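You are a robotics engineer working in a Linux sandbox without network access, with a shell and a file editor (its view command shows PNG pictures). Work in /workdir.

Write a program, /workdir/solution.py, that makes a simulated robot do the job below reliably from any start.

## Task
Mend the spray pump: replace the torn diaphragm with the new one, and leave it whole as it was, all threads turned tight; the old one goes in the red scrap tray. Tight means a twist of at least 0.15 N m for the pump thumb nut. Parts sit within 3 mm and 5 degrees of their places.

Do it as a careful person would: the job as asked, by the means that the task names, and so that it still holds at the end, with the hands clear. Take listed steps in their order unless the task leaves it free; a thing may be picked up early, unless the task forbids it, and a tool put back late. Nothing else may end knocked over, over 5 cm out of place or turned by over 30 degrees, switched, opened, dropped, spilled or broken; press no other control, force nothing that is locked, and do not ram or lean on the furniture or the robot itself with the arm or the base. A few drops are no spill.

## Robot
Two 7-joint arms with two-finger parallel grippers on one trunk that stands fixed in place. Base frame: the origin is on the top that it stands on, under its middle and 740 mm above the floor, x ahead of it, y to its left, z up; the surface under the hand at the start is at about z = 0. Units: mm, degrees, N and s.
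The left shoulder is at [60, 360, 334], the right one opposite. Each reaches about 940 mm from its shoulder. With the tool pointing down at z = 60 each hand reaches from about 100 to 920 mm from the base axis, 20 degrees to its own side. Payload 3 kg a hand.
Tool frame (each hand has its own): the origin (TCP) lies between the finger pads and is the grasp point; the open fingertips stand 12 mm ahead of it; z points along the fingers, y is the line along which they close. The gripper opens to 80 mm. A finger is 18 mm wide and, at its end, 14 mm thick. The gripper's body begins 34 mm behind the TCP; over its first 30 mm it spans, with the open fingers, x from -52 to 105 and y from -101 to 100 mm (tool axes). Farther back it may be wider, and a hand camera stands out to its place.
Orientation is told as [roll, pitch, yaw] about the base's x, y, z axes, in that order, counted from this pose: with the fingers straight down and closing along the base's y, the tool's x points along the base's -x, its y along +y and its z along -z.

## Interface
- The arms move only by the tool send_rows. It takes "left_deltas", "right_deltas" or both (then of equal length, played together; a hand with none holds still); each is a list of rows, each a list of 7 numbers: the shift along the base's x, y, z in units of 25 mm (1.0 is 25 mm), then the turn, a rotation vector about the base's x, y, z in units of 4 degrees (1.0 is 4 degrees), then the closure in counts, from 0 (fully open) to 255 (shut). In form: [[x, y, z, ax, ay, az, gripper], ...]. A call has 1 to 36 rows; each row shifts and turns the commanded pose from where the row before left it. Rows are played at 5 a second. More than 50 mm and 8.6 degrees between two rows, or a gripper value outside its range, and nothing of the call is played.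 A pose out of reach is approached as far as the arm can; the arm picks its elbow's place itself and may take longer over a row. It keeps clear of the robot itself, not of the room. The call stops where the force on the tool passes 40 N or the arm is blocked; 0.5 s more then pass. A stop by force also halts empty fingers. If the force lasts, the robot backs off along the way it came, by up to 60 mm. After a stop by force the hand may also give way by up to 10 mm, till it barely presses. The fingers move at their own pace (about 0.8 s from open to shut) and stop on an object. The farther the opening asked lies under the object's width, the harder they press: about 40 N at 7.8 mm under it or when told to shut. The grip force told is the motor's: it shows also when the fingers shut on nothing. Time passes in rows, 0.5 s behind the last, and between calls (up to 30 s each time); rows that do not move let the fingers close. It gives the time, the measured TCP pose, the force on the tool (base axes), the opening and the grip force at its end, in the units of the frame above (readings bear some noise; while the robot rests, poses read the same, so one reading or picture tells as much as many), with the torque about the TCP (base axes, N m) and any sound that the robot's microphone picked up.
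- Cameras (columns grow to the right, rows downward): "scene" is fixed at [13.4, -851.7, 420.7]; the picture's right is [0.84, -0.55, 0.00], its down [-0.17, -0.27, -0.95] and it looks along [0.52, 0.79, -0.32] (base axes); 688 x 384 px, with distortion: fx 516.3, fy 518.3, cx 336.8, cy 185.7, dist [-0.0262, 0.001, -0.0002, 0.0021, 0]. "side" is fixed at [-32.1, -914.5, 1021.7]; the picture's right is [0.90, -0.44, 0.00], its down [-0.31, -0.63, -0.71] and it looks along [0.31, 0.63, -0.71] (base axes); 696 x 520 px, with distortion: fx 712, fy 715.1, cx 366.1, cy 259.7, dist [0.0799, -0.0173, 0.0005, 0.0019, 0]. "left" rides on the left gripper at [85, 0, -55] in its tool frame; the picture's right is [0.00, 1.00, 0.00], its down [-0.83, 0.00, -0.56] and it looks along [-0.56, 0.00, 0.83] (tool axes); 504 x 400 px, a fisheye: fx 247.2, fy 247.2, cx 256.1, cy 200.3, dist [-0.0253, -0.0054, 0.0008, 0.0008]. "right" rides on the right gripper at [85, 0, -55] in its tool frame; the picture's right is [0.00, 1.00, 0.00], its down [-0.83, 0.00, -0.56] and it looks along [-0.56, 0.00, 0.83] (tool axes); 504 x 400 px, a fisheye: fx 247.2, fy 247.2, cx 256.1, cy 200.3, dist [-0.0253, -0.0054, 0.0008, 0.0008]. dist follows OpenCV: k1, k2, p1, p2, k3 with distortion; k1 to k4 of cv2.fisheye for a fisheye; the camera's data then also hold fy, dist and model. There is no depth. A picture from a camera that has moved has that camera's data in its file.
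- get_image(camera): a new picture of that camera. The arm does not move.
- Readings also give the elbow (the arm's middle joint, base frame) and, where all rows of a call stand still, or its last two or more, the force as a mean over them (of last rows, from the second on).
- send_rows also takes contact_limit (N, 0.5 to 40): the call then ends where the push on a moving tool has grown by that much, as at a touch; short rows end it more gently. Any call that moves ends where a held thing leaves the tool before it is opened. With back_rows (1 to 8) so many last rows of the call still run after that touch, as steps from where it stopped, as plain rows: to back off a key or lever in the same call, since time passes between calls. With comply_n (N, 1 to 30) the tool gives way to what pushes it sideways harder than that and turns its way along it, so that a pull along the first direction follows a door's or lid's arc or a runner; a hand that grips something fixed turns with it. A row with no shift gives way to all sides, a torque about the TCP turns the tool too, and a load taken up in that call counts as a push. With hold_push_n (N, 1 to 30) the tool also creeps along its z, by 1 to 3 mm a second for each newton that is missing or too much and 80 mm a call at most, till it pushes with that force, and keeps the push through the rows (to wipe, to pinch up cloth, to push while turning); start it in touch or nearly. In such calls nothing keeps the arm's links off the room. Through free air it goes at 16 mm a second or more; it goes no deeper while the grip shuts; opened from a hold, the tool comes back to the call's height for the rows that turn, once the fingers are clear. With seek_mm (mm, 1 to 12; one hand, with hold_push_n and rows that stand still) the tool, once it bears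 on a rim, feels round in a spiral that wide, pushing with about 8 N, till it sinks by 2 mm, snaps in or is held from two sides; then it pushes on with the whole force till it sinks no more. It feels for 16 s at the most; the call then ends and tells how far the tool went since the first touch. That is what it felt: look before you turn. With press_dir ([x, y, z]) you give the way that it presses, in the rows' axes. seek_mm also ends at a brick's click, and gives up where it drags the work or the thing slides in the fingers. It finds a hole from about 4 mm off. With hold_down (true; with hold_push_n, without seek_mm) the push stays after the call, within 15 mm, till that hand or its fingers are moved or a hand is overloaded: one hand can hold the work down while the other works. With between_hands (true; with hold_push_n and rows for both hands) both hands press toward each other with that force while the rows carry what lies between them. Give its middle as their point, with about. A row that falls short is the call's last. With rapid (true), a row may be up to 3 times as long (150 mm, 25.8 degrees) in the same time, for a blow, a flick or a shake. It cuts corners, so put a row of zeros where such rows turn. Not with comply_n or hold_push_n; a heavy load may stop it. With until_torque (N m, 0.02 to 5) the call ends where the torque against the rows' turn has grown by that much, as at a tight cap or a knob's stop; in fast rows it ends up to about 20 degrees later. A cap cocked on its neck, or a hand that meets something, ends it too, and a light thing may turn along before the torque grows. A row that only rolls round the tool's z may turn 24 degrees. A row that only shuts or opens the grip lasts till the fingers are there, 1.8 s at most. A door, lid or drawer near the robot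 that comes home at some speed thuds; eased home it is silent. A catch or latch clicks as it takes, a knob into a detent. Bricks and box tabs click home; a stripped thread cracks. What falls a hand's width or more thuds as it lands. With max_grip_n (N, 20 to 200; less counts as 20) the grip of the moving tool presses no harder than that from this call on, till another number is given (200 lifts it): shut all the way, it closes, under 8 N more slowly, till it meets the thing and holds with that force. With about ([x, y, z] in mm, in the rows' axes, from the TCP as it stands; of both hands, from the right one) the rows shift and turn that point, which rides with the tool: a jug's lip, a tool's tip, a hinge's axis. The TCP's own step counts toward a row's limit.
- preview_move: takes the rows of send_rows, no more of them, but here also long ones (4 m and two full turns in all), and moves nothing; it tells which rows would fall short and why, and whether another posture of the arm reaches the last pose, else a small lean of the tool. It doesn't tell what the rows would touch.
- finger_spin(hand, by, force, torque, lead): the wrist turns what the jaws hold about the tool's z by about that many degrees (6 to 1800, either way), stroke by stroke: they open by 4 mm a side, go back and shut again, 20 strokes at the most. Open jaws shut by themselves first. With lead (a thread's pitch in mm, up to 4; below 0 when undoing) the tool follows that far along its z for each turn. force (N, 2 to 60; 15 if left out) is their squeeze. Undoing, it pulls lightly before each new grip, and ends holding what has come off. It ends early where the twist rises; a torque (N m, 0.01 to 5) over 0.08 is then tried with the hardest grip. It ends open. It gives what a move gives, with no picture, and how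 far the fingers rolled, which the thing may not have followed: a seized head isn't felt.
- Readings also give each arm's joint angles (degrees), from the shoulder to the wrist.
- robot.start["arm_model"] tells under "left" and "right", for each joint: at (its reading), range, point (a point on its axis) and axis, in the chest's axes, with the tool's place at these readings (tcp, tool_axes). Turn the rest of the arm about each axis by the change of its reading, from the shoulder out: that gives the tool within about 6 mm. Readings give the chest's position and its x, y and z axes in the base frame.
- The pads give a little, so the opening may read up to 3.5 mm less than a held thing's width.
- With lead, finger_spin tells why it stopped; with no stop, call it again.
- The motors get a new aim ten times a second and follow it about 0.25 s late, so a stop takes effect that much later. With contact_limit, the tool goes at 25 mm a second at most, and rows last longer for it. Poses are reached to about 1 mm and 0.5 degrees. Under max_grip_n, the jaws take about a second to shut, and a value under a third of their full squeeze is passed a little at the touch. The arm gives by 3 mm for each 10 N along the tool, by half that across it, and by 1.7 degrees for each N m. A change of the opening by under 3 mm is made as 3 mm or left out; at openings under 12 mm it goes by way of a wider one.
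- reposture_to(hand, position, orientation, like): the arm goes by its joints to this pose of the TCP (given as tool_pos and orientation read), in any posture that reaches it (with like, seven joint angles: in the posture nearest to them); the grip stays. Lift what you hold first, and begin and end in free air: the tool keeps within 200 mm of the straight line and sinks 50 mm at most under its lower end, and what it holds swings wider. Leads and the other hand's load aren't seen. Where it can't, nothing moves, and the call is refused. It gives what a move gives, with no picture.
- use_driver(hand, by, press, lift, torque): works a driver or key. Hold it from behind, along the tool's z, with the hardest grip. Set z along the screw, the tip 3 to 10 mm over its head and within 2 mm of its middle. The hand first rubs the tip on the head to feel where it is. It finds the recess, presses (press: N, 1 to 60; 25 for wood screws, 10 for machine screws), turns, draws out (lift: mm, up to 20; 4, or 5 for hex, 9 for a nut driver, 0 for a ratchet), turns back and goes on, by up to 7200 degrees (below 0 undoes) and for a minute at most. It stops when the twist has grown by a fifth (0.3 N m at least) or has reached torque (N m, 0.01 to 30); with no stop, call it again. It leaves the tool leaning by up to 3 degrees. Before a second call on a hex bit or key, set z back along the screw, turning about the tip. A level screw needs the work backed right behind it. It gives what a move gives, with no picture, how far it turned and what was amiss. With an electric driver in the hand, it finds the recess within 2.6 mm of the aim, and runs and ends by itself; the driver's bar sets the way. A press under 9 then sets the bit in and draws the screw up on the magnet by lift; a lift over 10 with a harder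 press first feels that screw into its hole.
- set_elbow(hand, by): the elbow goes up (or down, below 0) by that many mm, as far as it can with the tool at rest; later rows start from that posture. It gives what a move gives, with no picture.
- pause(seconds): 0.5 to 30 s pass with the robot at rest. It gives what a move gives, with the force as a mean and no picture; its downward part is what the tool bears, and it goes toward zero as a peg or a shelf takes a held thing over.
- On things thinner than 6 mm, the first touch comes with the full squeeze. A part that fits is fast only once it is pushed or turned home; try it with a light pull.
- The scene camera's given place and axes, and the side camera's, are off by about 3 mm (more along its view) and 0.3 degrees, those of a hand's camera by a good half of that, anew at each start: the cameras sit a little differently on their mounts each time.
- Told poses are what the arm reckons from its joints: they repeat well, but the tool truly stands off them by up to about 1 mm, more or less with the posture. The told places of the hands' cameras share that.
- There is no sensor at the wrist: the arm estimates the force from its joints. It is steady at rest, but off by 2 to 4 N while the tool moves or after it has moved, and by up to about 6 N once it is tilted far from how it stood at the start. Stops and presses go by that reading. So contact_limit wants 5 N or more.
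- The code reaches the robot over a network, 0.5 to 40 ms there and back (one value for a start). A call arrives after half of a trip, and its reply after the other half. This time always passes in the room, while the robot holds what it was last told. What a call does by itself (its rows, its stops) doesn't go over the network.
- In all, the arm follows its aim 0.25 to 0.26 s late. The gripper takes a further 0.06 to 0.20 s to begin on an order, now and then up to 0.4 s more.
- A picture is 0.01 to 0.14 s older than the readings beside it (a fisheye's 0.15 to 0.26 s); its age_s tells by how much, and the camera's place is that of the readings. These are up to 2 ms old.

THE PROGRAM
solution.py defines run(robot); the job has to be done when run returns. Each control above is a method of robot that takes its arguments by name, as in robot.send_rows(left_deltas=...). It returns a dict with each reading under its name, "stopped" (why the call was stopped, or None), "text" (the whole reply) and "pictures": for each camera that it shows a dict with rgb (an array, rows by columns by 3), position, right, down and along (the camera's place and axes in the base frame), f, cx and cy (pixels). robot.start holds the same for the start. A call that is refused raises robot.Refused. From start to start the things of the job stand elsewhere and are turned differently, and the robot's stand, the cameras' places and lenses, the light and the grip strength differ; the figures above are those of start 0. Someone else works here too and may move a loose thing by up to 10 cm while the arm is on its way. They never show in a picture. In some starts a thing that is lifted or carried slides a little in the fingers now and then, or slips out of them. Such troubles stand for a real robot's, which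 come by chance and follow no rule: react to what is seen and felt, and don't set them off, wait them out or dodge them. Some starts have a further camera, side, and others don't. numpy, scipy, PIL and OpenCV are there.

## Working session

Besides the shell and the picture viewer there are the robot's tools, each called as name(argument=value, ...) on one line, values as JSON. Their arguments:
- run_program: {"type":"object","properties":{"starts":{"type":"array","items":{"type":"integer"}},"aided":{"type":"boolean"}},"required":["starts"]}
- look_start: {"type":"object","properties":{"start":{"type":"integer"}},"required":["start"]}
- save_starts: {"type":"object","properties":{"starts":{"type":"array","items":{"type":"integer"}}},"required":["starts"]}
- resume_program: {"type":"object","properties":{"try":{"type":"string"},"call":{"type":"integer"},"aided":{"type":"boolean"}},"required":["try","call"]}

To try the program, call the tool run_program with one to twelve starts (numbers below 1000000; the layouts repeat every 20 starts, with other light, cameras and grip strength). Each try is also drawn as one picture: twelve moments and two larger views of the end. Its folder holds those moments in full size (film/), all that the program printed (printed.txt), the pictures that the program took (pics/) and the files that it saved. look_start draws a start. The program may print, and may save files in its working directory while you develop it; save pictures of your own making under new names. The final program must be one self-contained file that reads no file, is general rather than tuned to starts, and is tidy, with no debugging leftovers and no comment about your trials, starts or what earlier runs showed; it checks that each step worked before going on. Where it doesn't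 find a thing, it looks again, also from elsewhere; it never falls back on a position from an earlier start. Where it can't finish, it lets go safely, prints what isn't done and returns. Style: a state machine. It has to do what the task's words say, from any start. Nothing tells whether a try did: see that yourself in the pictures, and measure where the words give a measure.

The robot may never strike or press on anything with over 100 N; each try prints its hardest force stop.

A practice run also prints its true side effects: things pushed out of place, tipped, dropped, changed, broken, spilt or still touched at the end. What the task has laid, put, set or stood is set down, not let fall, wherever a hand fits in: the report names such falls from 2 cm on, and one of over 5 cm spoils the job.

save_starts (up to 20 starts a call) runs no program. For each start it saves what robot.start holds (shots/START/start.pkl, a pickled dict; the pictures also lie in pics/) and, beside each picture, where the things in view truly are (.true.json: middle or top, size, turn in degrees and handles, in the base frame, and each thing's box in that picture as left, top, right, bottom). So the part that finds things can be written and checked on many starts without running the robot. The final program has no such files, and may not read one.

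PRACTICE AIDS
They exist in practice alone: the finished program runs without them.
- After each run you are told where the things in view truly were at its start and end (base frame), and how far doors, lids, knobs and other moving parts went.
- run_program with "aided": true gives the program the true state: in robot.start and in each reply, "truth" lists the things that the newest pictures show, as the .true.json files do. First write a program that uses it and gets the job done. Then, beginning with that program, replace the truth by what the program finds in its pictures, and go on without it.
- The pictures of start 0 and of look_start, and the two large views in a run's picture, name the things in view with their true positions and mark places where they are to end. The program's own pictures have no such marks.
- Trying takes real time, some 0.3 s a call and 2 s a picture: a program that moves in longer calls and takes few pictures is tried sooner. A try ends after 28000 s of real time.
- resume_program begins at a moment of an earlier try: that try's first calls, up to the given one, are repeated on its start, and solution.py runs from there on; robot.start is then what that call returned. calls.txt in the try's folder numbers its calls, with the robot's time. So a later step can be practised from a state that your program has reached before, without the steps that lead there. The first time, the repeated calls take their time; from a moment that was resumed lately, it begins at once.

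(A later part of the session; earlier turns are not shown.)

```bash
cd /workdir; cat src/f_job.py src/z_hooks.py
```

```text
# ---------------------------------------------------------------------------- the job

LOOKOUTS = [(330, 60, 0), (330, -200, 0), (400, 260, -45), (300, -60, -150), (380, -280, -100), (330, 100, -120)]
NUT_GRIP_HEIGHT = 91.5
STROKE = 240
THREAD_STROKES = 8
TIGHT_TORQUE = 0.3
MOST_SETBACKS = 30


class Mender:
    """The state machine. Each state is a method that gives the next state, or None at the end."""

    def __init__(self, robot):
        self.robot = robot
        self.hand = Hand(robot, "left")
        self.bench = Bench(self.hand)
        self.balance = self.mount = self.part = None
        self.width, self.setbacks = 0.0, 0
        self.calibrated = self.stuck = False

    def run(self):
        state = self.make_room
        while state:
            try:
                state = state()
            except (Setback, self.robot.Refused) as trouble:
                print(f"{state.__name__}, {self.part.name if self.part else 'pump'}: {trouble}")
                self.setbacks += 1
                state = self.regroup if self.setbacks < MOST_SETBACKS else self.give_up

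    # ------------------------------------------------------------------ small steps

    def look(self):
        view = View(*self.hand.picture(), self.balance, self.mount)
        self.balance, self.mount = view.balance, view.mount
        return view

    def look_from(self, tools):
        views = []
        for tool in tools:
            self.go(tool)
            views.append(self.look())
        return views

    def check_held(self, stopped=None):
        bench = self.bench
        if bench.held and (self.hand.opening < self.width - 6 or "left the tool" in (stopped or "")):
            part = bench.held
            part.pose, part.place, bench.held = self.hand.measured @ bench.grasp, "lost", None
            raise Setback("it slipped out of the fingers")

    def touch(self, tool, force, step=2.0):
        """Move gently toward a pose. Gives whether something stopped the hand."""
        stopped = self.hand.try_move(tool, step, contact_limit=force)
        self.check_held(stopped)
        return bool(stopped)

    def go(self, goal):
        for tool in self.bench.route(goal):
            stopped = self.hand.try_move(tool, 20 if self.bench.held else 35)
            self.check_held(stopped)
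            if stopped:
                raise Setback("the arm stopped: " + stopped)

    def close_in(self, tool):
        if self.touch(tool, 9, 5) and np.linalg.norm(self.hand.measured[:3, 3] - tool[:3, 3]) > 2:
            raise Setback("the fingers met something on the way in")

    def shut_on(self, part, width):
        self.hand.jaws(0)
        if abs(self.hand.opening - width) > 5:
            raise Setback(f"the jaws shut to {self.hand.opening:.0f} mm instead of {width:.0f} mm")
        self.width = width

    def take(self, part):
        """Count the part between the shut jaws as held, lift it free and see how it sits."""
        bench, hand = self.bench, self.hand
        bench.held, bench.grasp, part.place = part, inverse(hand.measured) @ part.pose, "hand"
        lowest = part.shape.lowest(part.pose)
        rise = STUD_TOP + 6 - lowest if gap(part.pose, bench.pump) < 60 else 25
        if self.touch(shifted(hand.tool, UP * max(rise, 5)), 18, 5):
            raise Setback("it catches on something")
        self.study_grasp()

    def study_grasp(self):
        """Measure how the held part sits in the fingers. Gives whether the picture was clear."""
        bench, view = self.bench, self.look()
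        self.check_held()
        shape = bench.held.shape
        pitched = [nudged(view.tool, np.array([0, 0, 0, 0, pitch, 0]), UP * 3) @ bench.grasp
                   for pitch in (0, -6, 6, -15, 15, -30, 30, -45, 45)]
        spread = np.array([3, 0, 3, 0, 6, 8 * (bench.held.period == 180)])
        matched = Matcher(shape, [view]).climb(np.array(pitched), spread, view.tool[:3, :3], rivals=3)
        frame, agreeing = best_fit(shape, [*pitched, *matched], [view], GRIPPED, view.tool)
        if agreeing > 0.45:
            bench.grasp = inverse(view.tool) @ frame
        return agreeing > 0.6

    def pick(self, part):
        """Take a part in its usual grip, or in any if it has to be moved first. Gives whether it is the usual one."""
        bench, hand = self.bench, self.hand
        for attempt in range(5):
            tool, width = bench.usual_grip(part) if part.place != "astray" else None, part.width
            usual = tool is not None
            if not usual:
                tool, width = bench.any_grip(part)
            if tool is None:
                raise Setback("there is no way to take hold of it")
            above = backed(tool, 60)
            if attempt and np.abs(apply(above - hand.tool, PALM.corners)).max() < 15:
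                break
            hand.jaws(wide(width))
            self.go(above)
            views = [self.look()]
            if not (bench.see_seated(part, views) if part.place == "pump" else bench.see_unmoved(part, views)
                    or part.place == "table" and bench.see_level(part, views)):
                raise Setback("it is not where it was")
        hand.jaws(wide(width))
        self.go(above)
        self.close_in(tool)
        if part.place == "table":
            before = part.pose
            if not bench.see_unmoved(part, [self.look()]) or gap(before, part.pose) > 3:
                raise Setback("it was moved as the hand came")
        self.shut_on(part, width)
        self.take(part)
        return usual

    def let_go(self, place):
        bench, hand = self.bench, self.hand
        part = bench.held
        part.pose, part.place, bench.held = hand.measured @ bench.grasp, place, None
        hand.jaws(wide(self.width))
        self.touch(backed(hand.tool, 60), 20, 5)

    def lay(self, plan, above):
        """Carry the held part to where plan says, and lower it until it bears on what is below."""
        opening = wide(self.width)
        for attempt in range(4):
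            tool = plan(opening)
            if tool is None:
                raise Setback("there is no room to set it down")
            if attempt and np.abs(apply(shifted(tool, UP * above) - self.hand.tool, PALM.corners)).max() < 25:
                break
            self.go(shifted(tool, UP * above))
            self.study_grasp()
        self.go(shifted(tool, UP * above))
        self.touch(shifted(tool, -UP * 4), 6)
        return self.hand.measured[2, 3] - tool[2, 3]

    def park(self):
        """Set the held part down on the table, and see that it stays there."""
        bench, part = self.bench, self.bench.held
        self.lay(bench.parking, 20)
        upright = tilt(self.hand.measured @ bench.grasp) < 15
        self.let_go("table" if upright else "lost")
        if upright and not bench.see_unmoved(part, [self.look()]):
            part.place = "lost"

    def see_tray(self):
        bench, view = self.bench, self.look()
        hidden = [(bench.held.shape, view.tool @ bench.grasp)] if bench.held else []
        frame, agreeing = fit_edges(TRAY, bench.tray, [view], LEVEL, blockers=hidden)
        if agreeing < 0.4:
            self.go(shifted(self.hand.tool, UP * 130))
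            view = self.look()
            frame, agreeing = find_level(Matcher(TRAY, [view]), ["red"])
            if agreeing < 0.3:
                raise Setback("the tray is not to be seen")
        bench.tray = level(*frame[:2, 3], 0, heading(frame[:3, 0]))

    def thread_on(self, aim):
        """Lower the held part over the studs; aim gives the hand's pose for a height of the part's foot."""
        bench, hand = self.bench, self.hand
        part, top = bench.held, bench.pump[2, 3] + STUD_TOP
        bottom = top - 6 if part in bench.nuts else bench.seat(part)[2, 3]
        for shift in ((0, 0, 0), (0, 0, 0), (1.2, 0, 0), (-1.2, 0, 0), (0, 1.2, 0), (0, -1.2, 0)):
            self.go(aim(top + 6))
            if not self.study_grasp() or angle_between(bench.grasp[:3, 2], -UP) > 8:
                raise Setback("it sits badly in the fingers")
            self.go(shifted(aim(top + 6), shift))
            for force in (6, 12, 20):
                self.touch(shifted(aim(bottom - 2.5), shift), force)
                foot = (hand.measured @ bench.grasp)[2, 3]
                if foot < bottom + (3.5 if part in bench.nuts else 2):
                    return
                if foot > top - 4:
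                    break
            self.touch(shifted(hand.tool, UP * (top + 6 - foot)), 25, 5)
        raise Setback("it does not go onto the studs")

    def at_stud(self, nut, roll, lift=0.0):
        """The hand's pose on a nut's stud, with the wrist rolled from the middle of its range."""
        place = apply(self.bench.pump, (nut.seat[0, 3], 0, NUT_GRIP_HEIGHT + lift))
        return tool_pose(place, self.hand.easy_yaw(place) + roll)

    def reach_nut(self, nut, roll):
        self.hand.jaws(32)
        self.go(self.at_stud(nut, roll, 45))
        if not self.bench.see_seated(nut, [self.look()]):
            raise Setback("it is not on its stud")
        self.close_in(self.at_stud(nut, roll))

    def leave_nut(self, nut):
        self.hand.move(backed(self.hand.tool, 45), 15)
        if not self.bench.see_seated(nut, [self.look()]):
            raise Setback("it is no longer on its stud")

    # ------------------------------------------------------------------ states

    def make_room(self):
        """Lift both hands over everything, and put the right one out of the way."""
        other = Hand(self.robot, "right")
        other.move(shifted(other.tool, UP * max(0, 420 - other.aim[2])))
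        other.move(tool_pose((380, -680, 420), -45))
        self.hand.move(shifted(self.hand.tool, UP * max(0, 380 - self.hand.aim[2])))
        self.hand.move(tool_pose((330, 60, 380), 0))
        return self.survey

    def survey(self):
        """Look over the table, from more and more places, till the pump, the tray and the new diaphragm are found."""
        bench, views = self.bench, []
        bench.pump = None
        for x, y, yaw in LOOKOUTS:
            self.hand.move(tool_pose((x, y, 320), yaw))
            views.append(self.look())
            if len(views) < 2:
                continue
            stands = [level(x, y, 0, heading((x, y)) - 90 + skew)
                      for x in range(350, 900, 25) for y in range(-600, 601, 50) for skew in range(-45, 46, 15)]
            leaflet, agreeing = find_level(Matcher(LEAFLET, views), ["paper"], frames=stands)
            bench.leaflet = leaflet if agreeing > 0.25 else None
            known = bench.things()
            pump, pump_agreeing = find_level(Matcher(PUMP, views, known), ["red"])
            tray, tray_agreeing = find_level(Matcher(TRAY, views, known), ["red"])
            if pump_agreeing > 0.55 and tray_agreeing > 0.3 and bench.see_level(bench.new, views):
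                bench.pump, bench.tray = pump, tray
                for part in bench.parts[:-1]:
                    part.pose = bench.seat(part)
                return self.calibrate
        print("The pump, the tray or the new diaphragm is not to be seen.")
        return self.give_up

    def calibrate(self):
        """Look at the pump from several sides, to learn its exact place and the camera's seat on the hand."""
        bench = self.bench
        views = self.look_from(bench.viewpoints(bench.pump[:3, 3], 140, 5))
        if len(views) < 3:
            raise Setback("too few places to see it from")
        pump, _ = fit_edges(PUMP, bench.pump, views, LEVEL)
        pump, agreeing = fit_edges(PUMP, pump, views, (5, 5, 1, 0.2, 0.2, 3), mount_spread=(3, 3, 3, 0.3, 0.3, 0.3))
        if agreeing < 0.6:
            raise Setback("its pictures do not agree")
        self.mount, self.calibrated = views[0].mount, True
        bench.pump = level(*apply(pump, UP * 70) - UP * 70, heading(pump[:3, 0]))
        for part in bench.parts[:-1]:
            part.pose = bench.seat(part)
        return self.choose

    def choose(self):
        """Pick the next step from where the parts are."""
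        bench = self.bench
        stack = [*bench.nuts, bench.head, bench.valve]
        astray = sorted((part for part in bench.parts if part.place == "astray"),
                        key=lambda part: -apply(part.pose, part.shape.middle)[2])
        steps = [(part, self.find) for part in bench.parts if part.place == "lost"]
        steps += [(part, self.discard if part is bench.torn else self.set_aside) for part in astray]
        if bench.torn.place == "pump":
            steps += [(part, self.unscrew if part in bench.nuts else self.set_aside)
                      for part in stack if part.place == "pump"]
        steps += [(bench.torn, self.discard)] * (bench.torn.place != "tray")
        steps += [(part, self.fit) for part in (bench.new, bench.valve, bench.head) if part.place != "pump"]
        steps += [(nut, self.screw_on) for nut in bench.nuts if nut.place != "pump" or nut.strokes < THREAD_STROKES]
        steps += [(nut, self.tighten) for nut in sorted(bench.nuts, key=lambda nut: nut.firm) if nut.firm < 2]
        self.part, state = steps[0] if steps else (None, self.inspect)
        return state

    def unscrew(self):
        """Undo a nut stroke by stroke till a light pull lifts it, and stand it on the table."""
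        nut, hand = self.part, self.hand
        self.reach_nut(nut, -STROKE / 2)
        for _ in range(2 * THREAD_STROKES):
            self.shut_on(nut, nut.width)
            hand.move(self.at_stud(nut, STROKE / 2, 0.5))
            nut.strokes -= 1
            if nut.strokes < -THREAD_STROKES:
                free = not self.touch(self.at_stud(nut, STROKE / 2, 10), 7)
                if free:
                    nut.pose = shifted(self.bench.seat(nut), UP * 14.5)
                    self.take(nut)
                    self.park()
                    return self.choose
                hand.move(self.at_stud(nut, STROKE / 2, 0.5))
            hand.jaws(32)
            hand.move(self.at_stud(nut, -STROKE / 2))
        raise Setback("it does not come off")

    def set_aside(self):
        """Put a part on the table: off the pump, or from wherever it fell."""
        self.pick(self.part)
        self.park()
        return self.choose

    def discard(self):
        """Lay the torn diaphragm in the tray."""
        bench, part = self.bench, self.part
        self.pick(part)
        if angle_between(bench.grasp[:3, 2], -UP) > 35:
            self.park()
            return self.choose
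        tool = bench.tray_spot(wide(self.width))
        if tool is not None:
            self.go(shifted(tool, UP * 35))
            self.see_tray()
        self.lay(bench.tray_spot, 35)
        self.let_go("tray")
        part.pose = level(*part.pose[:2, 3], TRAY_FLOOR, heading(part.pose[:3, 0]))
        view = self.look()
        frame, agreeing = fit_edges(TRAY, bench.tray, [view], LEVEL)
        if agreeing > 0.3:
            bench.tray = frame
        if not (agreeing > 0.3 and bench.see_unmoved(part, [view]) and bench.in_tray(part)):
            raise Setback("it does not lie in the tray")
        return self.choose

    def fit(self):
        """Put a plate or the new diaphragm on the studs."""
        bench, part = self.bench, self.part
        if not self.pick(part):
            self.park()
            return self.choose

        def aim(foot):
            seat = bench.seat(part)
            seat[2, 3] = foot
            tools = [seat @ level(0, 0, 0, yaw) @ inverse(bench.grasp) for yaw in range(0, 360, part.period)]
            return min(tools, key=self.hand.twist)
        self.thread_on(aim)
        self.let_go("pump")
        if not bench.see_seated(part, [self.look()]):
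            raise Setback("it does not sit on its seat")
        return self.choose

    def screw_on(self):
        """Set a nut on its stud and run it most of the way down."""
        bench, hand, nut = self.bench, self.hand, self.part
        nut.strokes = max(nut.strokes, 0)
        if nut.place == "pump":
            self.reach_nut(nut, STROKE / 2)
        elif not self.pick(nut):
            self.park()
            return self.choose
        else:
            nut.strokes = nut.firm = 0
            stud = level(*bench.seat(nut)[:2, 3])

            def aim(foot):
                tool = level(0, 0, 0, hand.easy_yaw(stud[:3, 3]) + STROKE / 2) @ bench.righted(bench.grasp, 0)
                return shifted(tool, stud[:3, 3] + UP * foot - (tool @ bench.grasp)[:3, 3])
            self.thread_on(aim)
            start = hand.tool
            if fingers(21).lowest(start) > bench.seat(bench.head)[2, 3] + 21.5:
                for angle in np.linspace(0, STROKE, 5)[1:]:
                    hand.move(stud @ level(0, 0, -0.9 * angle / STROKE, -angle) @ inverse(stud) @ start)
                nut.strokes = 1
            nut.pose, nut.place, bench.held = shifted(bench.seat(nut), UP * 5), "pump", None
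            hand.jaws(32)
            hand.move(self.at_stud(nut, hand.aim[6] - hand.easy_yaw(stud[:3, 3]), 0.5))
        while nut.strokes < THREAD_STROKES:
            hand.move(self.at_stud(nut, STROKE / 2, 0.5))
            self.shut_on(nut, nut.width)
            hand.move(self.at_stud(nut, -STROKE / 2, -0.1))
            nut.strokes += 1
            hand.jaws(32)
        self.leave_nut(nut)
        return self.choose

    def tighten(self):
        """Turn a nut till its twist holds at once, without the nut going any farther."""
        nut, hand = self.part, self.hand
        self.reach_nut(nut, STROKE / 2)
        for _ in range(6):
            rolled, stopped = hand.spin(by=900, force=30, torque=TIGHT_TORQUE)
            if "nothing" in stopped:
                break
            hand.move(tool_pose(hand.aim[:3], hand.easy_yaw(hand.aim) + STROKE / 2, hand.aim[3:6]))
            hand.move(self.at_stud(nut, STROKE / 2))
            if rolled < 40 and ("twist" in stopped or "too hard" in stopped):
                self.leave_nut(nut)
                if (inverse(self.bench.seat(nut)) @ nut.pose)[2, 3] > 2.5:
                    break
                nut.firm += 1
                return self.choose
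        raise Setback("it does not turn tight on its seat")

    def inspect(self):
        """See from two sides that the pump is whole, and take the hand away."""
        bench = self.bench
        views = self.look_from(bench.viewpoints(bench.pump[:3, 3], 140, 2))
        for self.part in (bench.head, *bench.nuts):
            if not bench.see_seated(self.part, views):
                raise Setback("it is not in its place")
        self.go(tool_pose(bench.pump[:3, 3] + UP * 300, self.hand.easy_yaw(bench.pump[:3, 3])))
        print("The pump is mended and the torn diaphragm lies in the tray.")
        return None

    def find(self):
        """Look for a lost part round where it last was, then over the whole table."""
        bench, part = self.bench, self.part
        self.hand.jaws(80)
        spot = part.pose
        for attempt in range(4):
            views = self.look_from(bench.viewpoints(spot[:3, 3], 150, 3 if attempt == 0 else 5))
            for other in bench.parts:
                if other.place == "table" and gap(other.pose, spot) < 130 and not bench.see_unmoved(other, views):
                    other.place = "lost"
            if views and bench.see_anyhow(part, views):
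                if gap(part.pose, spot) < 70 or attempt == 3:
                    return self.choose
            elif not bench.see_anyhow(part, self.look_from([tool_pose((x, y, 320), yaw) for x, y, yaw in LOOKOUTS])):
                break
            spot, part.place = part.pose, "lost"
        raise Setback("it is not to be seen")

    def regroup(self):
        """After a setback: put down what is held, back away, and doubt where the part is."""
        bench, hand = self.bench, self.hand
        if bench.held and self.stuck:
            self.let_go("lost")
        elif bench.held:
            self.stuck = True
            if self.touch(shifted(hand.tool, UP * 40), 18, 5):
                self.let_go("lost")
            else:
                self.park()
        else:
            hand.jaws(min(80, max(hand.opening + 10, wide(self.width))))
            hand.try_move(shifted(hand.tool, UP * max(0, 130 - hand.aim[2])), 5, contact_limit=20)
            if self.part:
                self.part.place = "lost"
        self.stuck = False
        return self.choose if self.calibrated else self.survey

    def give_up(self):
        """Let go, lift the hand clear and tell what is left to do."""
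        bench, hand = self.bench, self.hand
        try:
            if bench.held:
                self.touch(shifted(hand.tool, -UP * hand.aim[2]), 6, 5)
        except Setback as trouble:
            print(trouble)
        hand.jaws(min(80, hand.opening + 14))
        hand.try_move(shifted(hand.tool, UP * max(0, 250 - hand.aim[2])), 10, contact_limit=20)
        left = ["the torn diaphragm is not in the tray"] * (bench.torn.place != "tray")
        left += [f"the {part.name} is not on the pump" for part in bench.parts
                 if part is not bench.torn and part.place != "pump"]
        left += ["a thumb nut has not been turned tight" for nut in bench.nuts if not nut.firm]
        print("Not done: " + "; ".join(left or ["the last check of the pump failed"]) + ".")
        return None


def run(robot):
    Mender(robot).run()


# ======== development hooks (not part of the final program)
import pickle, time
np.set_printoptions(precision=1, suppress=True, linewidth=220)
LOG = open('log.txt', 'w')
DEV = dict(n=0, state='', m=None, carry=0)
def log(*a):
    print('%7.1f' % DEV['m'].hand.reading['t'], *a, file=LOG, flush=True)
_print = print
def six(T): return np.r_[T[:3, 3], Rotation.from_matrix(T[:3, :3]).as_rotvec(degrees=True)]
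def brief(T): return 'None' if T is None else '%s yaw %.1f tilt %.1f' % (T[:3, 3], heading(T[:3, 0]), tilt(T))
def hook(cls, name, after=None, before=None):
    f = getattr(cls, name)
    def g(self, *a, **k):
        if before: before(self, *a, **k)
        r = f(self, *a, **k)
        if after: after(r, self, *a, **k)
        return r
    g.__name__ = name
    setattr(cls, name, g)
def _init(r, m, robot): DEV['m'] = m
hook(Mender, '__init__', _init)
for _n in 'survey calibrate unscrew set_aside discard fit screw_on tighten inspect find regroup give_up'.split():
    def _b(m, n=_n):
        DEV['state'] = n
        e = __import__('sys').exc_info()[1]
        log('==', n, m.part.name if m.part else '', m.part.place if m.part else '')
    hook(Mender, _n, before=_b)
def _si(r, e, *a):
    if DEV['m']: log('!! SETBACK', *a)
class Setback(Exception):
    def __init__(self, *a):
        super().__init__(*a); _si(None, self, *a)
def _look(v, m):
    DEV['n'] += 1
    b = m.bench
    pickle.dump(dict(pic=v.lens, tool=v.tool, opening=m.hand.opening, balance=v.balance, mount=v.mount, pump=b.pump, tray=b.tray, leaflet=b.leaflet,
                     parts=[(p.place, p.pose) for p in b.parts], grasp=b.grasp, held=b.parts.index(b.held) if b.held else None, truth=m.hand.reading.get('truth')),
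                open('%03d_%s.pkl' % (DEV['n'], DEV['state']), 'wb'))
hook(Mender, 'look', _look)
_fe = fit_edges
def fit_edges(*a, **k):
    r = _fe(*a, **k); DEV['ag'] = r[1]; return r
_bf = best_fit
def best_fit(*a, **k):
    r = _bf(*a, **k); DEV['ag'] = r[1]; DEV['fit'] = r[0]; return r
for _n in 'see_seated see_unmoved see_level see_anyhow'.split():
    hook(Bench, _n, lambda r, b, p, v, n=_n: log('  #%d' % DEV['n'], n, p.name, bool(r), 'ag %.2f' % DEV.get('ag', -1), p.place,
         brief(p.pose) if n != 'see_seated' else six(inverse(b.seat(p)) @ DEV['fit'])))
hook(Mender, 'study_grasp', lambda r, m: log('  #%d grasp' % DEV['n'], r, 'ag %.2f' % DEV['ag'], m.bench.grasp[:3, 3], 'up', m.bench.grasp[:3, 2] * 57.3, 'yaw %.1f' % heading(-m.bench.grasp[:3, 0]), 'op', m.hand.opening))
hook(Mender, 'survey', lambda r, m: log('  pump', brief(m.bench.pump), 'tray', brief(m.bench.tray), 'leaf', brief(m.bench.leaflet)))
hook(Mender, 'calibrate', lambda r, m: log('  pump', brief(m.bench.pump), 'ag %.2f' % DEV['ag'], 'mount', m.mount[:3, 3]))
hook(Mender, 'touch', lambda r, m, tool, force, step=2: log('  touch', force, r, m.hand.measured[:3, 3], 'short %.1f' % np.linalg.norm(m.hand.measured[:3, 3] - tool[:3, 3]), 'F', m.hand.reading['left_ft_force']))
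hook(Mender, 'see_tray', lambda r, m: log('  #%d tray' % DEV['n'], brief(m.bench.tray), 'ag %.2f' % DEV['ag']))
hook(Hand, 'spin', lambda r, h, **k: log('  spin', r))
hook(Hand, 'send', lambda r, h, *a, **k: r and 'as much as was asked' not in r and log('  !! stop', r[:150], h.measured[:3, 3]))
hook(Bench, 'any_grip', lambda r, b, p: log('  any_grip', None if r[0] is None else (b.hand.numbers(r[0]), r[1], 'slant', b.set_down(p, inverse(r[0]) @ p.pose, wide(r[1]))[1])))
hook(Bench, 'parking', lambda r, b, o: log('  parking', None if r is None else b.hand.numbers(r)))
hook(Bench, 'tray_spot', lambda r, b, o: log('  tray_spot', None if r is None else b.hand.numbers(r)))
```

```bash
cd /workdir/src; cat build.sh; cat dev.py; ./build.sh; wc -l ../solution.py; ls ../runs
```

```text
#!/bin/bash
# build.sh [final | extra hook files]
cd /workdir/src
if [ "$1" = final ]; then cat [a-y]_*.py > ../solution.py; else cat [a-y]_*.py z_hooks.py "$@" > ../solution.py; fi
python3 -c "import ast;ast.parse(open('/workdir/solution.py').read())" && wc -l ../solution.py
import glob,pickle,os,sys
H=os.path.dirname(os.path.abspath(__file__))
for f in sorted(glob.glob(H+'/[a-y]_*.py')): exec(compile(open(f).read(),f,'exec'))
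np.set_printoptions(precision=2,suppress=True,linewidth=200)
def loadv(f,balance=None,mount=None):
    p,pos,R,op,tr=pickle.load(open(f,'rb'));v=View(p,pose(pos,R),op,balance,mount);v.truth=tr;v.name=os.path.basename(f)[:-4];return v
def tags(run,t): return sorted(glob.glob('/workdir/runs/%s/*%s.pkl'%(run,t)))
def draw(v,items,scale=3,box=None,reach=4,blockers=()):
    im=(255*(np.clip(v.rgb,0,255)/255)**0.6).astype(np.uint8)[...,::-1]
    im=cv2.resize(im,None,fx=scale,fy=scale,interpolation=cv2.INTER_CUBIC);al=[]
    for sh,T in items:
        pts,n,px,k=edge_matches(sh,T,v,reach,[b for b in items if b[0] is not sh or b[1] is not T]+list(blockers))
        for a in px: cv2.circle(im,tuple(np.round((a+.5)*scale-.5).astype(int)),1,(255,0,255),-1)
        for a in v.project(apply(T,pts)): cv2.circle(im,tuple(np.round((a+.5)*scale-.5).astype(int)),1,(0,255,0),-1)
        al.append(v.project(apply(T,sh.corners)))
    if box is None:
        al=np.vstack(al);box=[*np.maximum(al.min(0)-12,0),*(al.max(0)+12)]
    x0,y0,x1,y1=[int(b*scale) for b in box];im=im[y0:y1,x0:x1].copy()
    if im.size==0: im=np.zeros((20,20,3),np.uint8)
    cv2.putText(im,v.name,(3,14),0,0.5,(0,255,255));return im
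def sheet(ims,nc,out='/workdir/v/m.png'):
    rows=[]
    for i in range(0,len(ims),nc):
        r=ims[i:i+nc];h=max(a.shape[0] for a in r);rows.append(np.hstack([cv2.copyMakeBorder(a,0,h-a.shape[0],0,2,0) for a in r]))
    w=max(r.shape[1] for r in rows);cv2.imwrite(out,np.vstack([cv2.copyMakeBorder(r,0,2,0,w-r.shape[1],0) for r in rows]))
1626 ../solution.py
1626 ../solution.py
002_start0
003_start0
004_start0
005_start0
006_start0
007_start0
008_start0
009_start0
009_start5
010_start0
012_start1
013_start22
013_start25
013_start27
013_start30
013_start36
014_start0
```

run_program(starts=[0,1])

```text
start 0: the program ran to its end; ended at 813 s after 539 calls; force stops 0; side effects: none; picture: runs/015_start0/film.png
truly, at the start (base frame, mm): new diaphragm middle [237.0, -223.0, 7.0], turned -100.0 degrees; valve plate middle [330.0, -100.0, 51.0], turned -90.0 degrees; pump head middle [336.0, -100.0, 67.0], turned -90.0 degrees; pump thumb nut middle [330.0, -62.0, 76.0], turned -90.0 degrees; pump thumb nut middle [330.0, -138.0, 76.0], turned -90.0 degrees; torn diaphragm middle [330.0, -100.0, 48.0], turned -90.0 degrees; red scrap tray top [350.0, 280.0, 4.0], turned -90.0 degrees; pump leaflet middle [670.0, -202.0, 133.0], turned -87.0 degrees
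truly, at the end (base frame, mm): new diaphragm middle [330.0, -101.0, 48.0], turned -90.0 degrees; valve plate middle [330.0, -101.0, 51.0], turned -90.0 degrees; pump head middle [337.0, -101.0, 67.0], turned -90.0 degrees; pump thumb nut middle [330.0, -62.0, 76.0], turned -131.0 degrees; pump thumb nut middle [330.0, -138.0, 76.0], turned -58.0 degrees; torn diaphragm middle [351.0, 280.0, 11.0], turned -90.0 degrees; red scrap tray top [351.0, 280.0, 4.0], turned -90.0 degrees; pump leaflet middle [670.0, -202.0, 133.0], turned -87.0 degrees
fit, pump head: it slipped out of the fingers
The pump is mended and the torn diaphragm lies in the tray.

start 1: the program crashed; ended at 629 s after 564 calls; force stops 0; side effects: none; picture: runs/015_start1/film.png
truly, at the start (base frame, mm): new diaphragm middle [283.0, -249.0, 7.0], turned -80.0 degrees; valve plate middle [330.0, -100.0, 51.0], turned -90.0 degrees; pump head middle [337.0, -100.0, 67.0], turned -90.0 degrees; pump thumb nut middle [330.0, -62.0, 76.0], turned -90.0 degrees; pump thumb nut middle [330.0, -138.0, 76.0], turned -90.0 degrees; torn diaphragm middle [330.0, -100.0, 48.0], turned -90.0 degrees; red scrap tray top [350.0, 280.0, 4.0], turned -90.0 degrees; pump leaflet middle [615.0, -119.0, 133.0], turned -103.0 degrees; scrap tray middle [350.0, 280.0, 11.0], turned -90.0 degrees
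truly, at the end (base frame, mm): new diaphragm middle [283.0, -249.0, 7.0], turned -80.0 degrees; valve plate middle [312.0, -95.0, 59.0], turned -119.0 degrees; pump head middle [225.0, 22.0, 10.0], turned -90.0 degrees; pump thumb nut middle [225.0, -100.0, 14.0], turned -109.0 degrees; pump thumb nut middle [361.0, -220.0, 14.0], turned 154.0 degrees; torn diaphragm middle [330.0, -100.0, 49.0], turned -90.0 degrees; red scrap tray top [350.0, 280.0, 4.0], turned -90.0 degrees
set_aside, valve plate: it is not where it was
find, valve plate: it is not to be seen
find, valve plate: it is not to be seen
find, valve plate: it is not to be seen
find, valve plate: it is not to be seen
find, valve plate: the arm stopped: out of reach
set_aside, valve plate: there is no way to take hold of it
find, valve plate: the arm stopped: out of reach
find, valve plate: the arm stopped: out of reach
find, valve plate: the arm stopped: out of reach
Traceback (most recent call last):
  File "solution.py", line 1566, in run
    Mender(robot).run()
    ~~~~~~~~~~~~~~~~~^^
  File "solution.py", line 1128, in run
    state = state()
  File "solution.py", line 1583, in g
    r = f(self, *a, **k)
  File "solution.py", line 1518, in find
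    if other.place == "table" and gap(other.pose, spot) < 130 and not bench.see_unmoved(other, views):
                                                                      ~~~~~~~~~~~~~~~~~^^^^^^^^^^^^^^
  File "solution.py", line 1583, in g
    r = f(self, *a, **k)
  File "solution.py", line 1075, in see_unmoved
    frame, agreeing = fit_edges(part.shape, start, views, spread, blockers=self.things(part))
                      ~~~~~~~~~^^^^^^^^^^^^^^^^^^^^^^^^^^^^^^^^^^^^^^^^^^^^^^^^^^^^^^^^^^^^^^
  File "solution.py", line 1610, in fit_edges
    r = _fe(*a, **k); DEV['ag'] = r[1]; return r
  File "solution.py", line 587, in fit_edges
    change, agreeing, mount = np.zeros(len(spread)), 0.0, views[0].mount
                                                          ~~~~~^^^
IndexError: list index out of range
```

```bash
cd /workdir/runs; cat 015_start0/log.txt | cut -c1-190
```

```text
    8.1 == survey  
   13.7   #2 see_level new diaphragm True ag 0.96 table [ 236.3 -223.    -0.1] yaw -99.9 tilt 0.0
   13.7   pump [329.3 -99.6  -0.7] yaw -89.9 tilt 0.3 tray [347.6 282.7  -0.6] yaw 90.1 tilt 0.6 leaf [ 671.6 -200.4    0.2] yaw -86.2 tilt 0.2
   13.7 == calibrate  
   29.0   pump [ 329.9 -100.2    0.5] yaw -89.8 tilt 0.0 ag 0.91 mount [ 86.5   0.9 -54.8]
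   29.0 == unscrew thumb nut pump
   33.9   #8 see_seated thumb nut True ag 0.88 pump [-0.2  0.5 -0.4  0.9 -0.2 -0.3]
   36.4   touch 9 False [329.8 -62.4  92.2] short 0.3 F [0.8, -1.6, 0.3]
  101.3   touch 7 True [329.7 -62.3  93.1] short 8.9 F [0.7, -1.6, -0.1]
  110.8   touch 7 False [330.3 -62.  101.6] short 0.7 F [-0.4, -0.2, -0.5]
  111.6   touch 18 False [329.9 -62.  106.9] short 0.3 F [-0.2, -1.2, -0.7]
  112.6   #9 grasp True ag 0.83 [ 0.   0.1 23.8] up [  0.6  -0.  -57.3] yaw 107.5 op 21.1
  112.6   parking [ 225.1 -100.3   23.8    0.1    0.6   -0.   -12.3]
  118.1   #10 grasp True ag 0.83 [-0.4  0.1 23.8] up [  1.3   0.1 -57.3] yaw 108.1 op 21.1
  118.1   parking [ 225.  -100.3   23.8    0.3    1.2   -0.   -11.7]
  122.3   touch 6 True [ 224.7 -100.3   24.9] short 5.1 F [-0.6, -1.7, 0.7]
  126.2   touch 20 False [ 226.9 -100.5   85.1] short 0.7 F [-1.4, -0.8, -1.2]
  127.2   #11 see_unmoved thumb nut True ag 0.91 table [ 224.8 -100.4   -0.1] yaw -117.7 tilt 0.0
  127.2 == unscrew thumb nut pump
  136.1   #12 see_seated thumb nut True ag 0.80 pump [-0.  -0.   0.1 -0.1 -0.   0.1]
  138.7   touch 9 False [ 330.2 -138.2   91.6] short 0.5 F [1.1, -2.1, -0.7]
  203.7   touch 7 False [ 330.1 -138.   102. ] short 0.2 F [-0.2, -2.2, -1.5]
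  204.4   touch 18 False [ 330.  -137.9  106.9] short 0.4 F [0.5, -1.8, 0.0]
  205.4   #13 grasp True ag 0.79 [ 0.1  0.2 24.3] up [ -0.4  -0.5 -57.3] yaw 103.0 op 20.8
  205.4   parking [ 329.9 -220.2   24.3   -0.7    0.1    0.   -46.8]
  210.8   #14 grasp True ag 0.90 [-0.4  0.1 24.5] up [  0.2  -0.1 -57.3] yaw 102.3 op 20.8
  210.8   parking [ 329.6 -219.9   24.5    0.1    0.3   -0.   -47.5]
  215.4   touch 6 True [ 329.5 -220.2   25.3] short 4.8 F [-0.6, -1.8, 1.0]
  219.5   touch 20 False [ 329.9 -219.7   85.4] short 0.3 F [0.9, -1.6, -1.2]
  220.5   #15 see_unmoved thumb nut True ag 0.90 table [ 330.1 -220.6   -0.1] yaw -147.8 tilt 0.0
  220.5 == set_aside pump head pump
  225.9   #16 see_seated pump head True ag 0.84 pump [ 0.1 -0.2 -0.3  0.   0.  -0.1]
  230.5   touch 9 False [ 330.3 -127.3   71.4] short 0.4 F [-1.0, -1.3, -0.4]
  233.4   touch 18 False [ 329.6 -127.1   92.4] short 0.5 F [-0.2, -0.5, -1.8]
  234.4   #17 grasp True ag 0.85 [27.2  0.3 13.7] up [ -0.    0.1 -57.3] yaw 0.4 op 53.3
  234.4   parking [218.5  -7.4  13.7  -0.   -0.1   0.  -89.4]
  240.6   #18 grasp True ag 0.85 [27.2  0.3 13.7] up [ -0.1   0.1 -57.3] yaw 0.4 op 53.3
  240.6   parking [218.5  -7.4  13.7  -0.1  -0.1   0.  -89.4]
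  245.2   touch 6 True [218.6  -7.3  14.3] short 4.6 F [0.0, -0.8, 1.2]
  249.0   touch 20 False [218.6  -7.   74.1] short 0.4 F [-0.3, -2.0, 0.1]
  250.1   #19 see_unmoved pump head True ag 0.97 table [218.8  19.9   0.2] yaw -89.9 tilt 0.1
  250.1 == set_aside valve plate pump
  254.2   #20 see_seated valve plate True ag 1.00 pump [-0.3 -0.1  0.3  0.  -0.2 -0.1]
  257.9   touch 9 False [ 330.1 -100.2   59.4] short 0.3 F [0.3, -1.3, 0.4]
  261.3   touch 18 False [ 330.  -100.2   92.9] short 0.1 F [0.0, -1.5, -1.1]
  262.3   #21 grasp True ag 0.95 [ 0.2  0.1 13.6] up [  0.1  -0.1 -57.3] yaw 0.4 op 53.3
  262.3   parking [ 449.8 -205.4   13.6    0.1    0.1   -0.   -89.4]
  268.1   #22 grasp True ag 0.98 [ 0.2  0.1 13.6] up [  0.1  -0.1 -57.3] yaw 0.4 op 53.3
  268.1   parking [ 449.8 -205.4   13.6    0.1    0.1   -0.   -89.4]
  272.4   touch 6 True [ 450.2 -205.9   14.7] short 5.1 F [1.9, -0.8, -0.7]
  276.2   touch 20 False [ 449.6 -205.3   74.8] short 0.4 F [0.3, -3.0, -0.7]
  277.2   #23 see_unmoved valve plate True ag 0.98 table [ 449.8 -206.1    0.7] yaw -89.8 tilt 0.2
  277.2 == discard torn diaphragm pump
  282.6   #24 see_seated torn diaphragm True ag 0.90 pump [ 0.2 -0.2 -0.5  0.2 -0.2 -0.2]
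  287.3   touch 9 False [ 330.  -100.1   59.6] short 0.6 F [1.0, -2.1, 0.0]
  290.6   touch 18 False [ 329.7 -100.2   95.4] short 0.2 F [0.2, -1.6, -0.4]
  291.6   #25 grasp True ag 0.80 [ 0.2  0.1 16.9] up [  0.2   0.  -57.3] yaw 0.4 op 14.6
  291.6   tray_spot [347.5 282.7  20.9  -0.3   0.2   0.  -89.5]
  299.2   #26 tray [350.6 280.    0. ] yaw 90.3 tilt 0.0 ag 0.91
  299.2   tray_spot [350.5 279.8  20.9   0.2  -0.    0.  -89.3]
  301.8   #27 grasp True ag 0.81 [ 0.2  0.  16.8] up [  0.2  -0.4 -57.3] yaw 0.3 op 14.6
  301.8   tray_spot [350.7 279.7  20.8   0.2   0.4  -0.  -89.4]
  307.2   touch 6 True [350.7 280.1  21.4] short 4.6 F [0.9, -1.8, 0.8]
  311.3   touch 20 False [351.3 279.2  81.3] short 0.3 F [-0.1, -2.3, -0.9]
  312.3   #28 see_unmoved torn diaphragm True ag 0.95 tray [350.7 279.5   3.9] yaw -89.7 tilt 0.0
  312.3 == fit new diaphragm table
  318.5   #29 see_unmoved new diaphragm True ag 0.98 table [ 236.8 -223.7    0.4] yaw -99.8 tilt 0.1
  323.1   touch 9 False [ 236.7 -223.6   17.3] short 0.4 F [1.4, -1.2, 0.0]
  324.2   #30 see_unmoved new diaphragm True ag 0.87 table [ 236.6 -223.6    0.7] yaw -99.7 tilt 0.3
  326.7   touch 18 False [ 237.  -223.6   42.4] short 0.6 F [0.2, -2.0, -1.3]
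  327.7   #31 grasp True ag 0.85 [ 0.2  0.1 16.1] up [  0.3  -0.3 -57.3] yaw 0.1 op 14.6
  332.9   #32 grasp True ag 0.84 [ 0.1  0.1 16.6] up [  0.3  -0.1 -57.3] yaw 7.8 op 14.6
  339.2   touch 6 True [ 330.2 -100.7   59.1] short 2.5 F [-0.1, -1.8, 1.5]
  343.0   touch 20 False [ 330.4 -100.6  119.4] short 0.5 F [-0.9, -0.6, -0.4]
  344.0   #33 see_seated new diaphragm True ag 0.90 pump [ 0.7  0.3 -0.3 -0.2  0.3 -0.3]
  344.0 == fit valve plate table
  348.6   #34 see_unmoved valve plate True ag 0.99 table [ 449.8 -205.9    0.5] yaw -89.9 tilt 0.2
  353.0   touch 9 False [ 450.5 -206.1   15. ] short 0.8 F [0.5, -2.0, -0.4]
  354.0   #35 see_unmoved valve plate True ag 1.00 table [ 450.2 -205.7    1.1] yaw -89.8 tilt 0.3
  357.1   touch 18 False [ 449.7 -206.2   39.5] short 0.3 F [-0.1, -2.4, -2.4]
  358.1   #36 grasp True ag 0.98 [ 0.5  0.1 13.9] up [  0.2   0.1 -57.3] yaw 0.1 op 53.0
  363.3   #37 grasp True ag 0.94 [ 0.5  0.1 13.9] up [  0.2   0.1 -57.3] yaw 0.0 op 53.0
  368.6   touch 6 False [ 330.1 -101.2   59.6] short 2.7 F [-0.1, -1.4, 3.1]
  373.0   touch 20 False [ 329.9 -101.2  117. ] short 0.3 F [-0.1, -1.5, -1.3]
  374.0   #38 see_seated valve plate True ag 0.96 pump [ 0.4  0.1  0.5 -0.  -0.2  0. ]
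  374.0 == fit pump head table
  378.3   #39 see_unmoved pump head True ag 0.95 table [218.8  19.9   0.3] yaw -89.8 tilt 0.1
  382.9   touch 9 False [218.8  -7.3  14.2] short 0.3 F [-0.3, -1.1, 0.2]
  384.0   #40 see_unmoved pump head True ag 0.87 table [218.8  19.9   0.6] yaw -89.9 tilt 0.0
  387.1   !! stop stopped in row 5 (left hand): the held thing left the tool; the commanded pose is now the measured one [218.5  -7.1  36.1]
  387.1 !! SETBACK it slipped out of the fingers
  387.1 == regroup pump head lost
  392.4 == find pump head lost
  403.3   #43 see_unmoved thumb nut True ag 0.91 table [224.9 -99.9   0.6] yaw -120.6 tilt 0.0
  403.3   #43 see_seated pump head False ag 0.47 lost [-1.1 -1.  -4.8  1.8 -0.3 -0.2]
  403.3   #43 see_level pump head True ag 0.93 table [218.   20.2   0.8] yaw -89.4 tilt 0.1
  403.3   #43 see_anyhow pump head True ag 0.93 table [218.   20.2   0.8] yaw -89.4 tilt 0.1
  403.3 == fit pump head table
  412.1   #44 see_unmoved pump head True ag 0.95 table [218.1  20.3   0.1] yaw -89.2 tilt 0.0
  416.6   touch 9 False [218.7  -6.4  14. ] short 0.4 F [1.5, -1.2, -0.5]
  417.6   #45 see_unmoved pump head True ag 0.84 table [218.2  20.3   0.5] yaw -89.3 tilt 0.0
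  420.6   touch 18 False [218.3  -6.   38.6] short 0.7 F [-0.6, -0.1, -0.5]
  421.6   #46 grasp True ag 0.87 [26.8 -0.1 13.6] up [  0.3   0.3 -57.3] yaw -0.2 op 53.3
  427.1   #47 grasp True ag 0.83 [26.8 -0.1 13.6] up [  0.3   0.3 -57.3] yaw -0.2 op 53.3
  431.4   touch 6 True [ 330.  -127.6   71.2] short 2.8 F [-0.2, -2.0, -0.2]
  435.4   touch 20 False [ 329.5 -127.4  131.5] short 0.3 F [0.4, -1.0, -0.7]
  436.5   #48 see_seated pump head True ag 0.87 pump [ 0.9 -0.  -0.4  0.1  0.2 -0.1]
  436.5 == screw_on thumb nut table
  441.4   #49 see_unmoved thumb nut True ag 0.92 table [ 224.1 -100.6   -0. ] yaw -122.3 tilt 0.0
  446.1   touch 9 False [ 224.  -100.5   23.9] short 0.6 F [0.3, -0.4, -0.1]
  447.1   #50 see_unmoved thumb nut True ag 0.91 table [ 224.7 -100.4    0.4] yaw -121.4 tilt 0.0
  449.8   touch 18 False [ 223.7 -100.9   49.9] short 0.7 F [-0.5, -2.2, -0.5]
  450.8   #51 grasp True ag 0.81 [ 0.7  0.  23.7] up [  0.5   0.1 -57.3] yaw -24.3 op 20.8
  458.9   #52 grasp True ag 0.87 [ 1.4 -0.  23.4] up [ -0.2  -0.  -57.3] yaw -24.2 op 20.8
  461.9   touch 6 True [330.5 -62.   92.5] short 4.1 F [1.5, -1.4, -1.2]
  526.6   #53 see_seated thumb nut True ag 0.83 pump [-0.2  0.2  0.1  0.6 -0.4 -0.2]
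  526.6 == screw_on thumb nut table
  532.3   #54 see_unmoved thumb nut True ag 0.92 table [ 329.1 -220.3   -0.1] yaw -148.2 tilt 0.0
  536.8   touch 9 False [ 328.8 -220.6   25. ] short 0.7 F [0.1, -1.7, -0.6]
  537.8   #55 see_unmoved thumb nut True ag 0.92 table [ 329.4 -220.5    0.6] yaw -148.7 tilt 0.0
  540.5   touch 18 False [ 329.4 -220.8   49.5] short 0.6 F [-0.2, -1.1, -1.0]
  541.5   #56 grasp True ag 0.88 [ 0.6  0.1 24.5] up [  0.3   0.1 -57.3] yaw 8.8 op 19.8
  549.1   #57 grasp True ag 0.80 [ 1.4  0.3 24.1] up [ -0.1  -0.4 -57.3] yaw 9.0 op 19.8
  552.0   touch 6 True [ 330.7 -138.1   93.1] short 4.0 F [0.4, -1.8, 0.8]
  616.9   #58 see_seated thumb nut True ag 0.83 pump [-0.3 -0.3  0.1  0.3 -0.3  0. ]
  616.9 == tighten thumb nut pump
  625.6   #59 see_seated thumb nut True ag 0.83 pump [-0.2  0.8 -0.3 -0.3 -0.6 -0. ]
  628.0   touch 9 False [329.5 -62.2  91.8] short 0.3 F [1.1, -1.9, -0.3]
  646.4   spin (277.0, 'the twist at the wrist rose to the torque asked for')
  667.0   spin (135.0, 'the twist at the wrist rose to the torque asked for')
  683.4   spin (33.0, 'the twist at the wrist rose to the torque asked for')
  687.0   #60 see_seated thumb nut True ag 0.84 pump [-0.2  0.2 -0.7 -0.6 -0.5  0.1]
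  687.0 == tighten thumb nut pump
  690.7   #61 see_seated thumb nut True ag 0.83 pump [-0.1 -0.8  0.8  0.2 -0.   0.1]
  693.4   touch 9 False [ 330.2 -138.4   91.7] short 0.4 F [-0.1, -2.4, -1.5]
  720.2   spin (310.0, 'the twist at the wrist rose to the torque asked for')
  734.8   spin (2.0, 'the twist at the wrist rose to the torque asked for')
  738.4   #62 see_seated thumb nut True ag 0.84 pump [ 0.3 -0.8  0.4  0.3 -0.3 -0.3]
  738.4 == tighten thumb nut pump
  742.0   #63 see_seated thumb nut True ag 0.84 pump [-0.1  0.   0.   0.1  0.1 -0. ]
  744.7   touch 9 False [330.1 -62.5  92.2] short 0.5 F [-0.5, -0.8, 0.3]
  759.5   spin (49.0, 'the twist at the wrist rose to the torque asked for')
  775.4   spin (32.0, 'the twist at the wrist rose to the torque asked for')
  778.9   #64 see_seated thumb nut True ag 0.83 pump [-0.   0.  -0.   0.1  0.1  0.1]
  778.9 == tighten thumb nut pump
  782.6   #65 see_seated thumb nut True ag 0.82 pump [-0.2 -0.6  0.  -0.   0.1  0.2]
  785.3   touch 9 False [ 329.9 -138.5   92.5] short 0.6 F [0.5, -1.5, -0.4]
  797.3   spin (2.0, 'the twist at the wrist rose to the torque asked for')
  800.9   #66 see_seated thumb nut True ag 0.83 pump [ 0.  -0.5  0.3  0.2  0.3  0.2]
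  800.9 == inspect  
  809.0   #68 see_seated pump head True ag 0.88 pump [ 0.6  0.   0.3 -0.2  0.1 -0. ]
  809.0   #68 see_seated thumb nut True ag 0.87 pump [ 0.2  0.4  0.2  0.2 -0.4 -0. ]
  809.0   #68 see_seated thumb nut True ag 0.86 pump [-0.2  0.2 -0.   0.   0.4  0.1]
```

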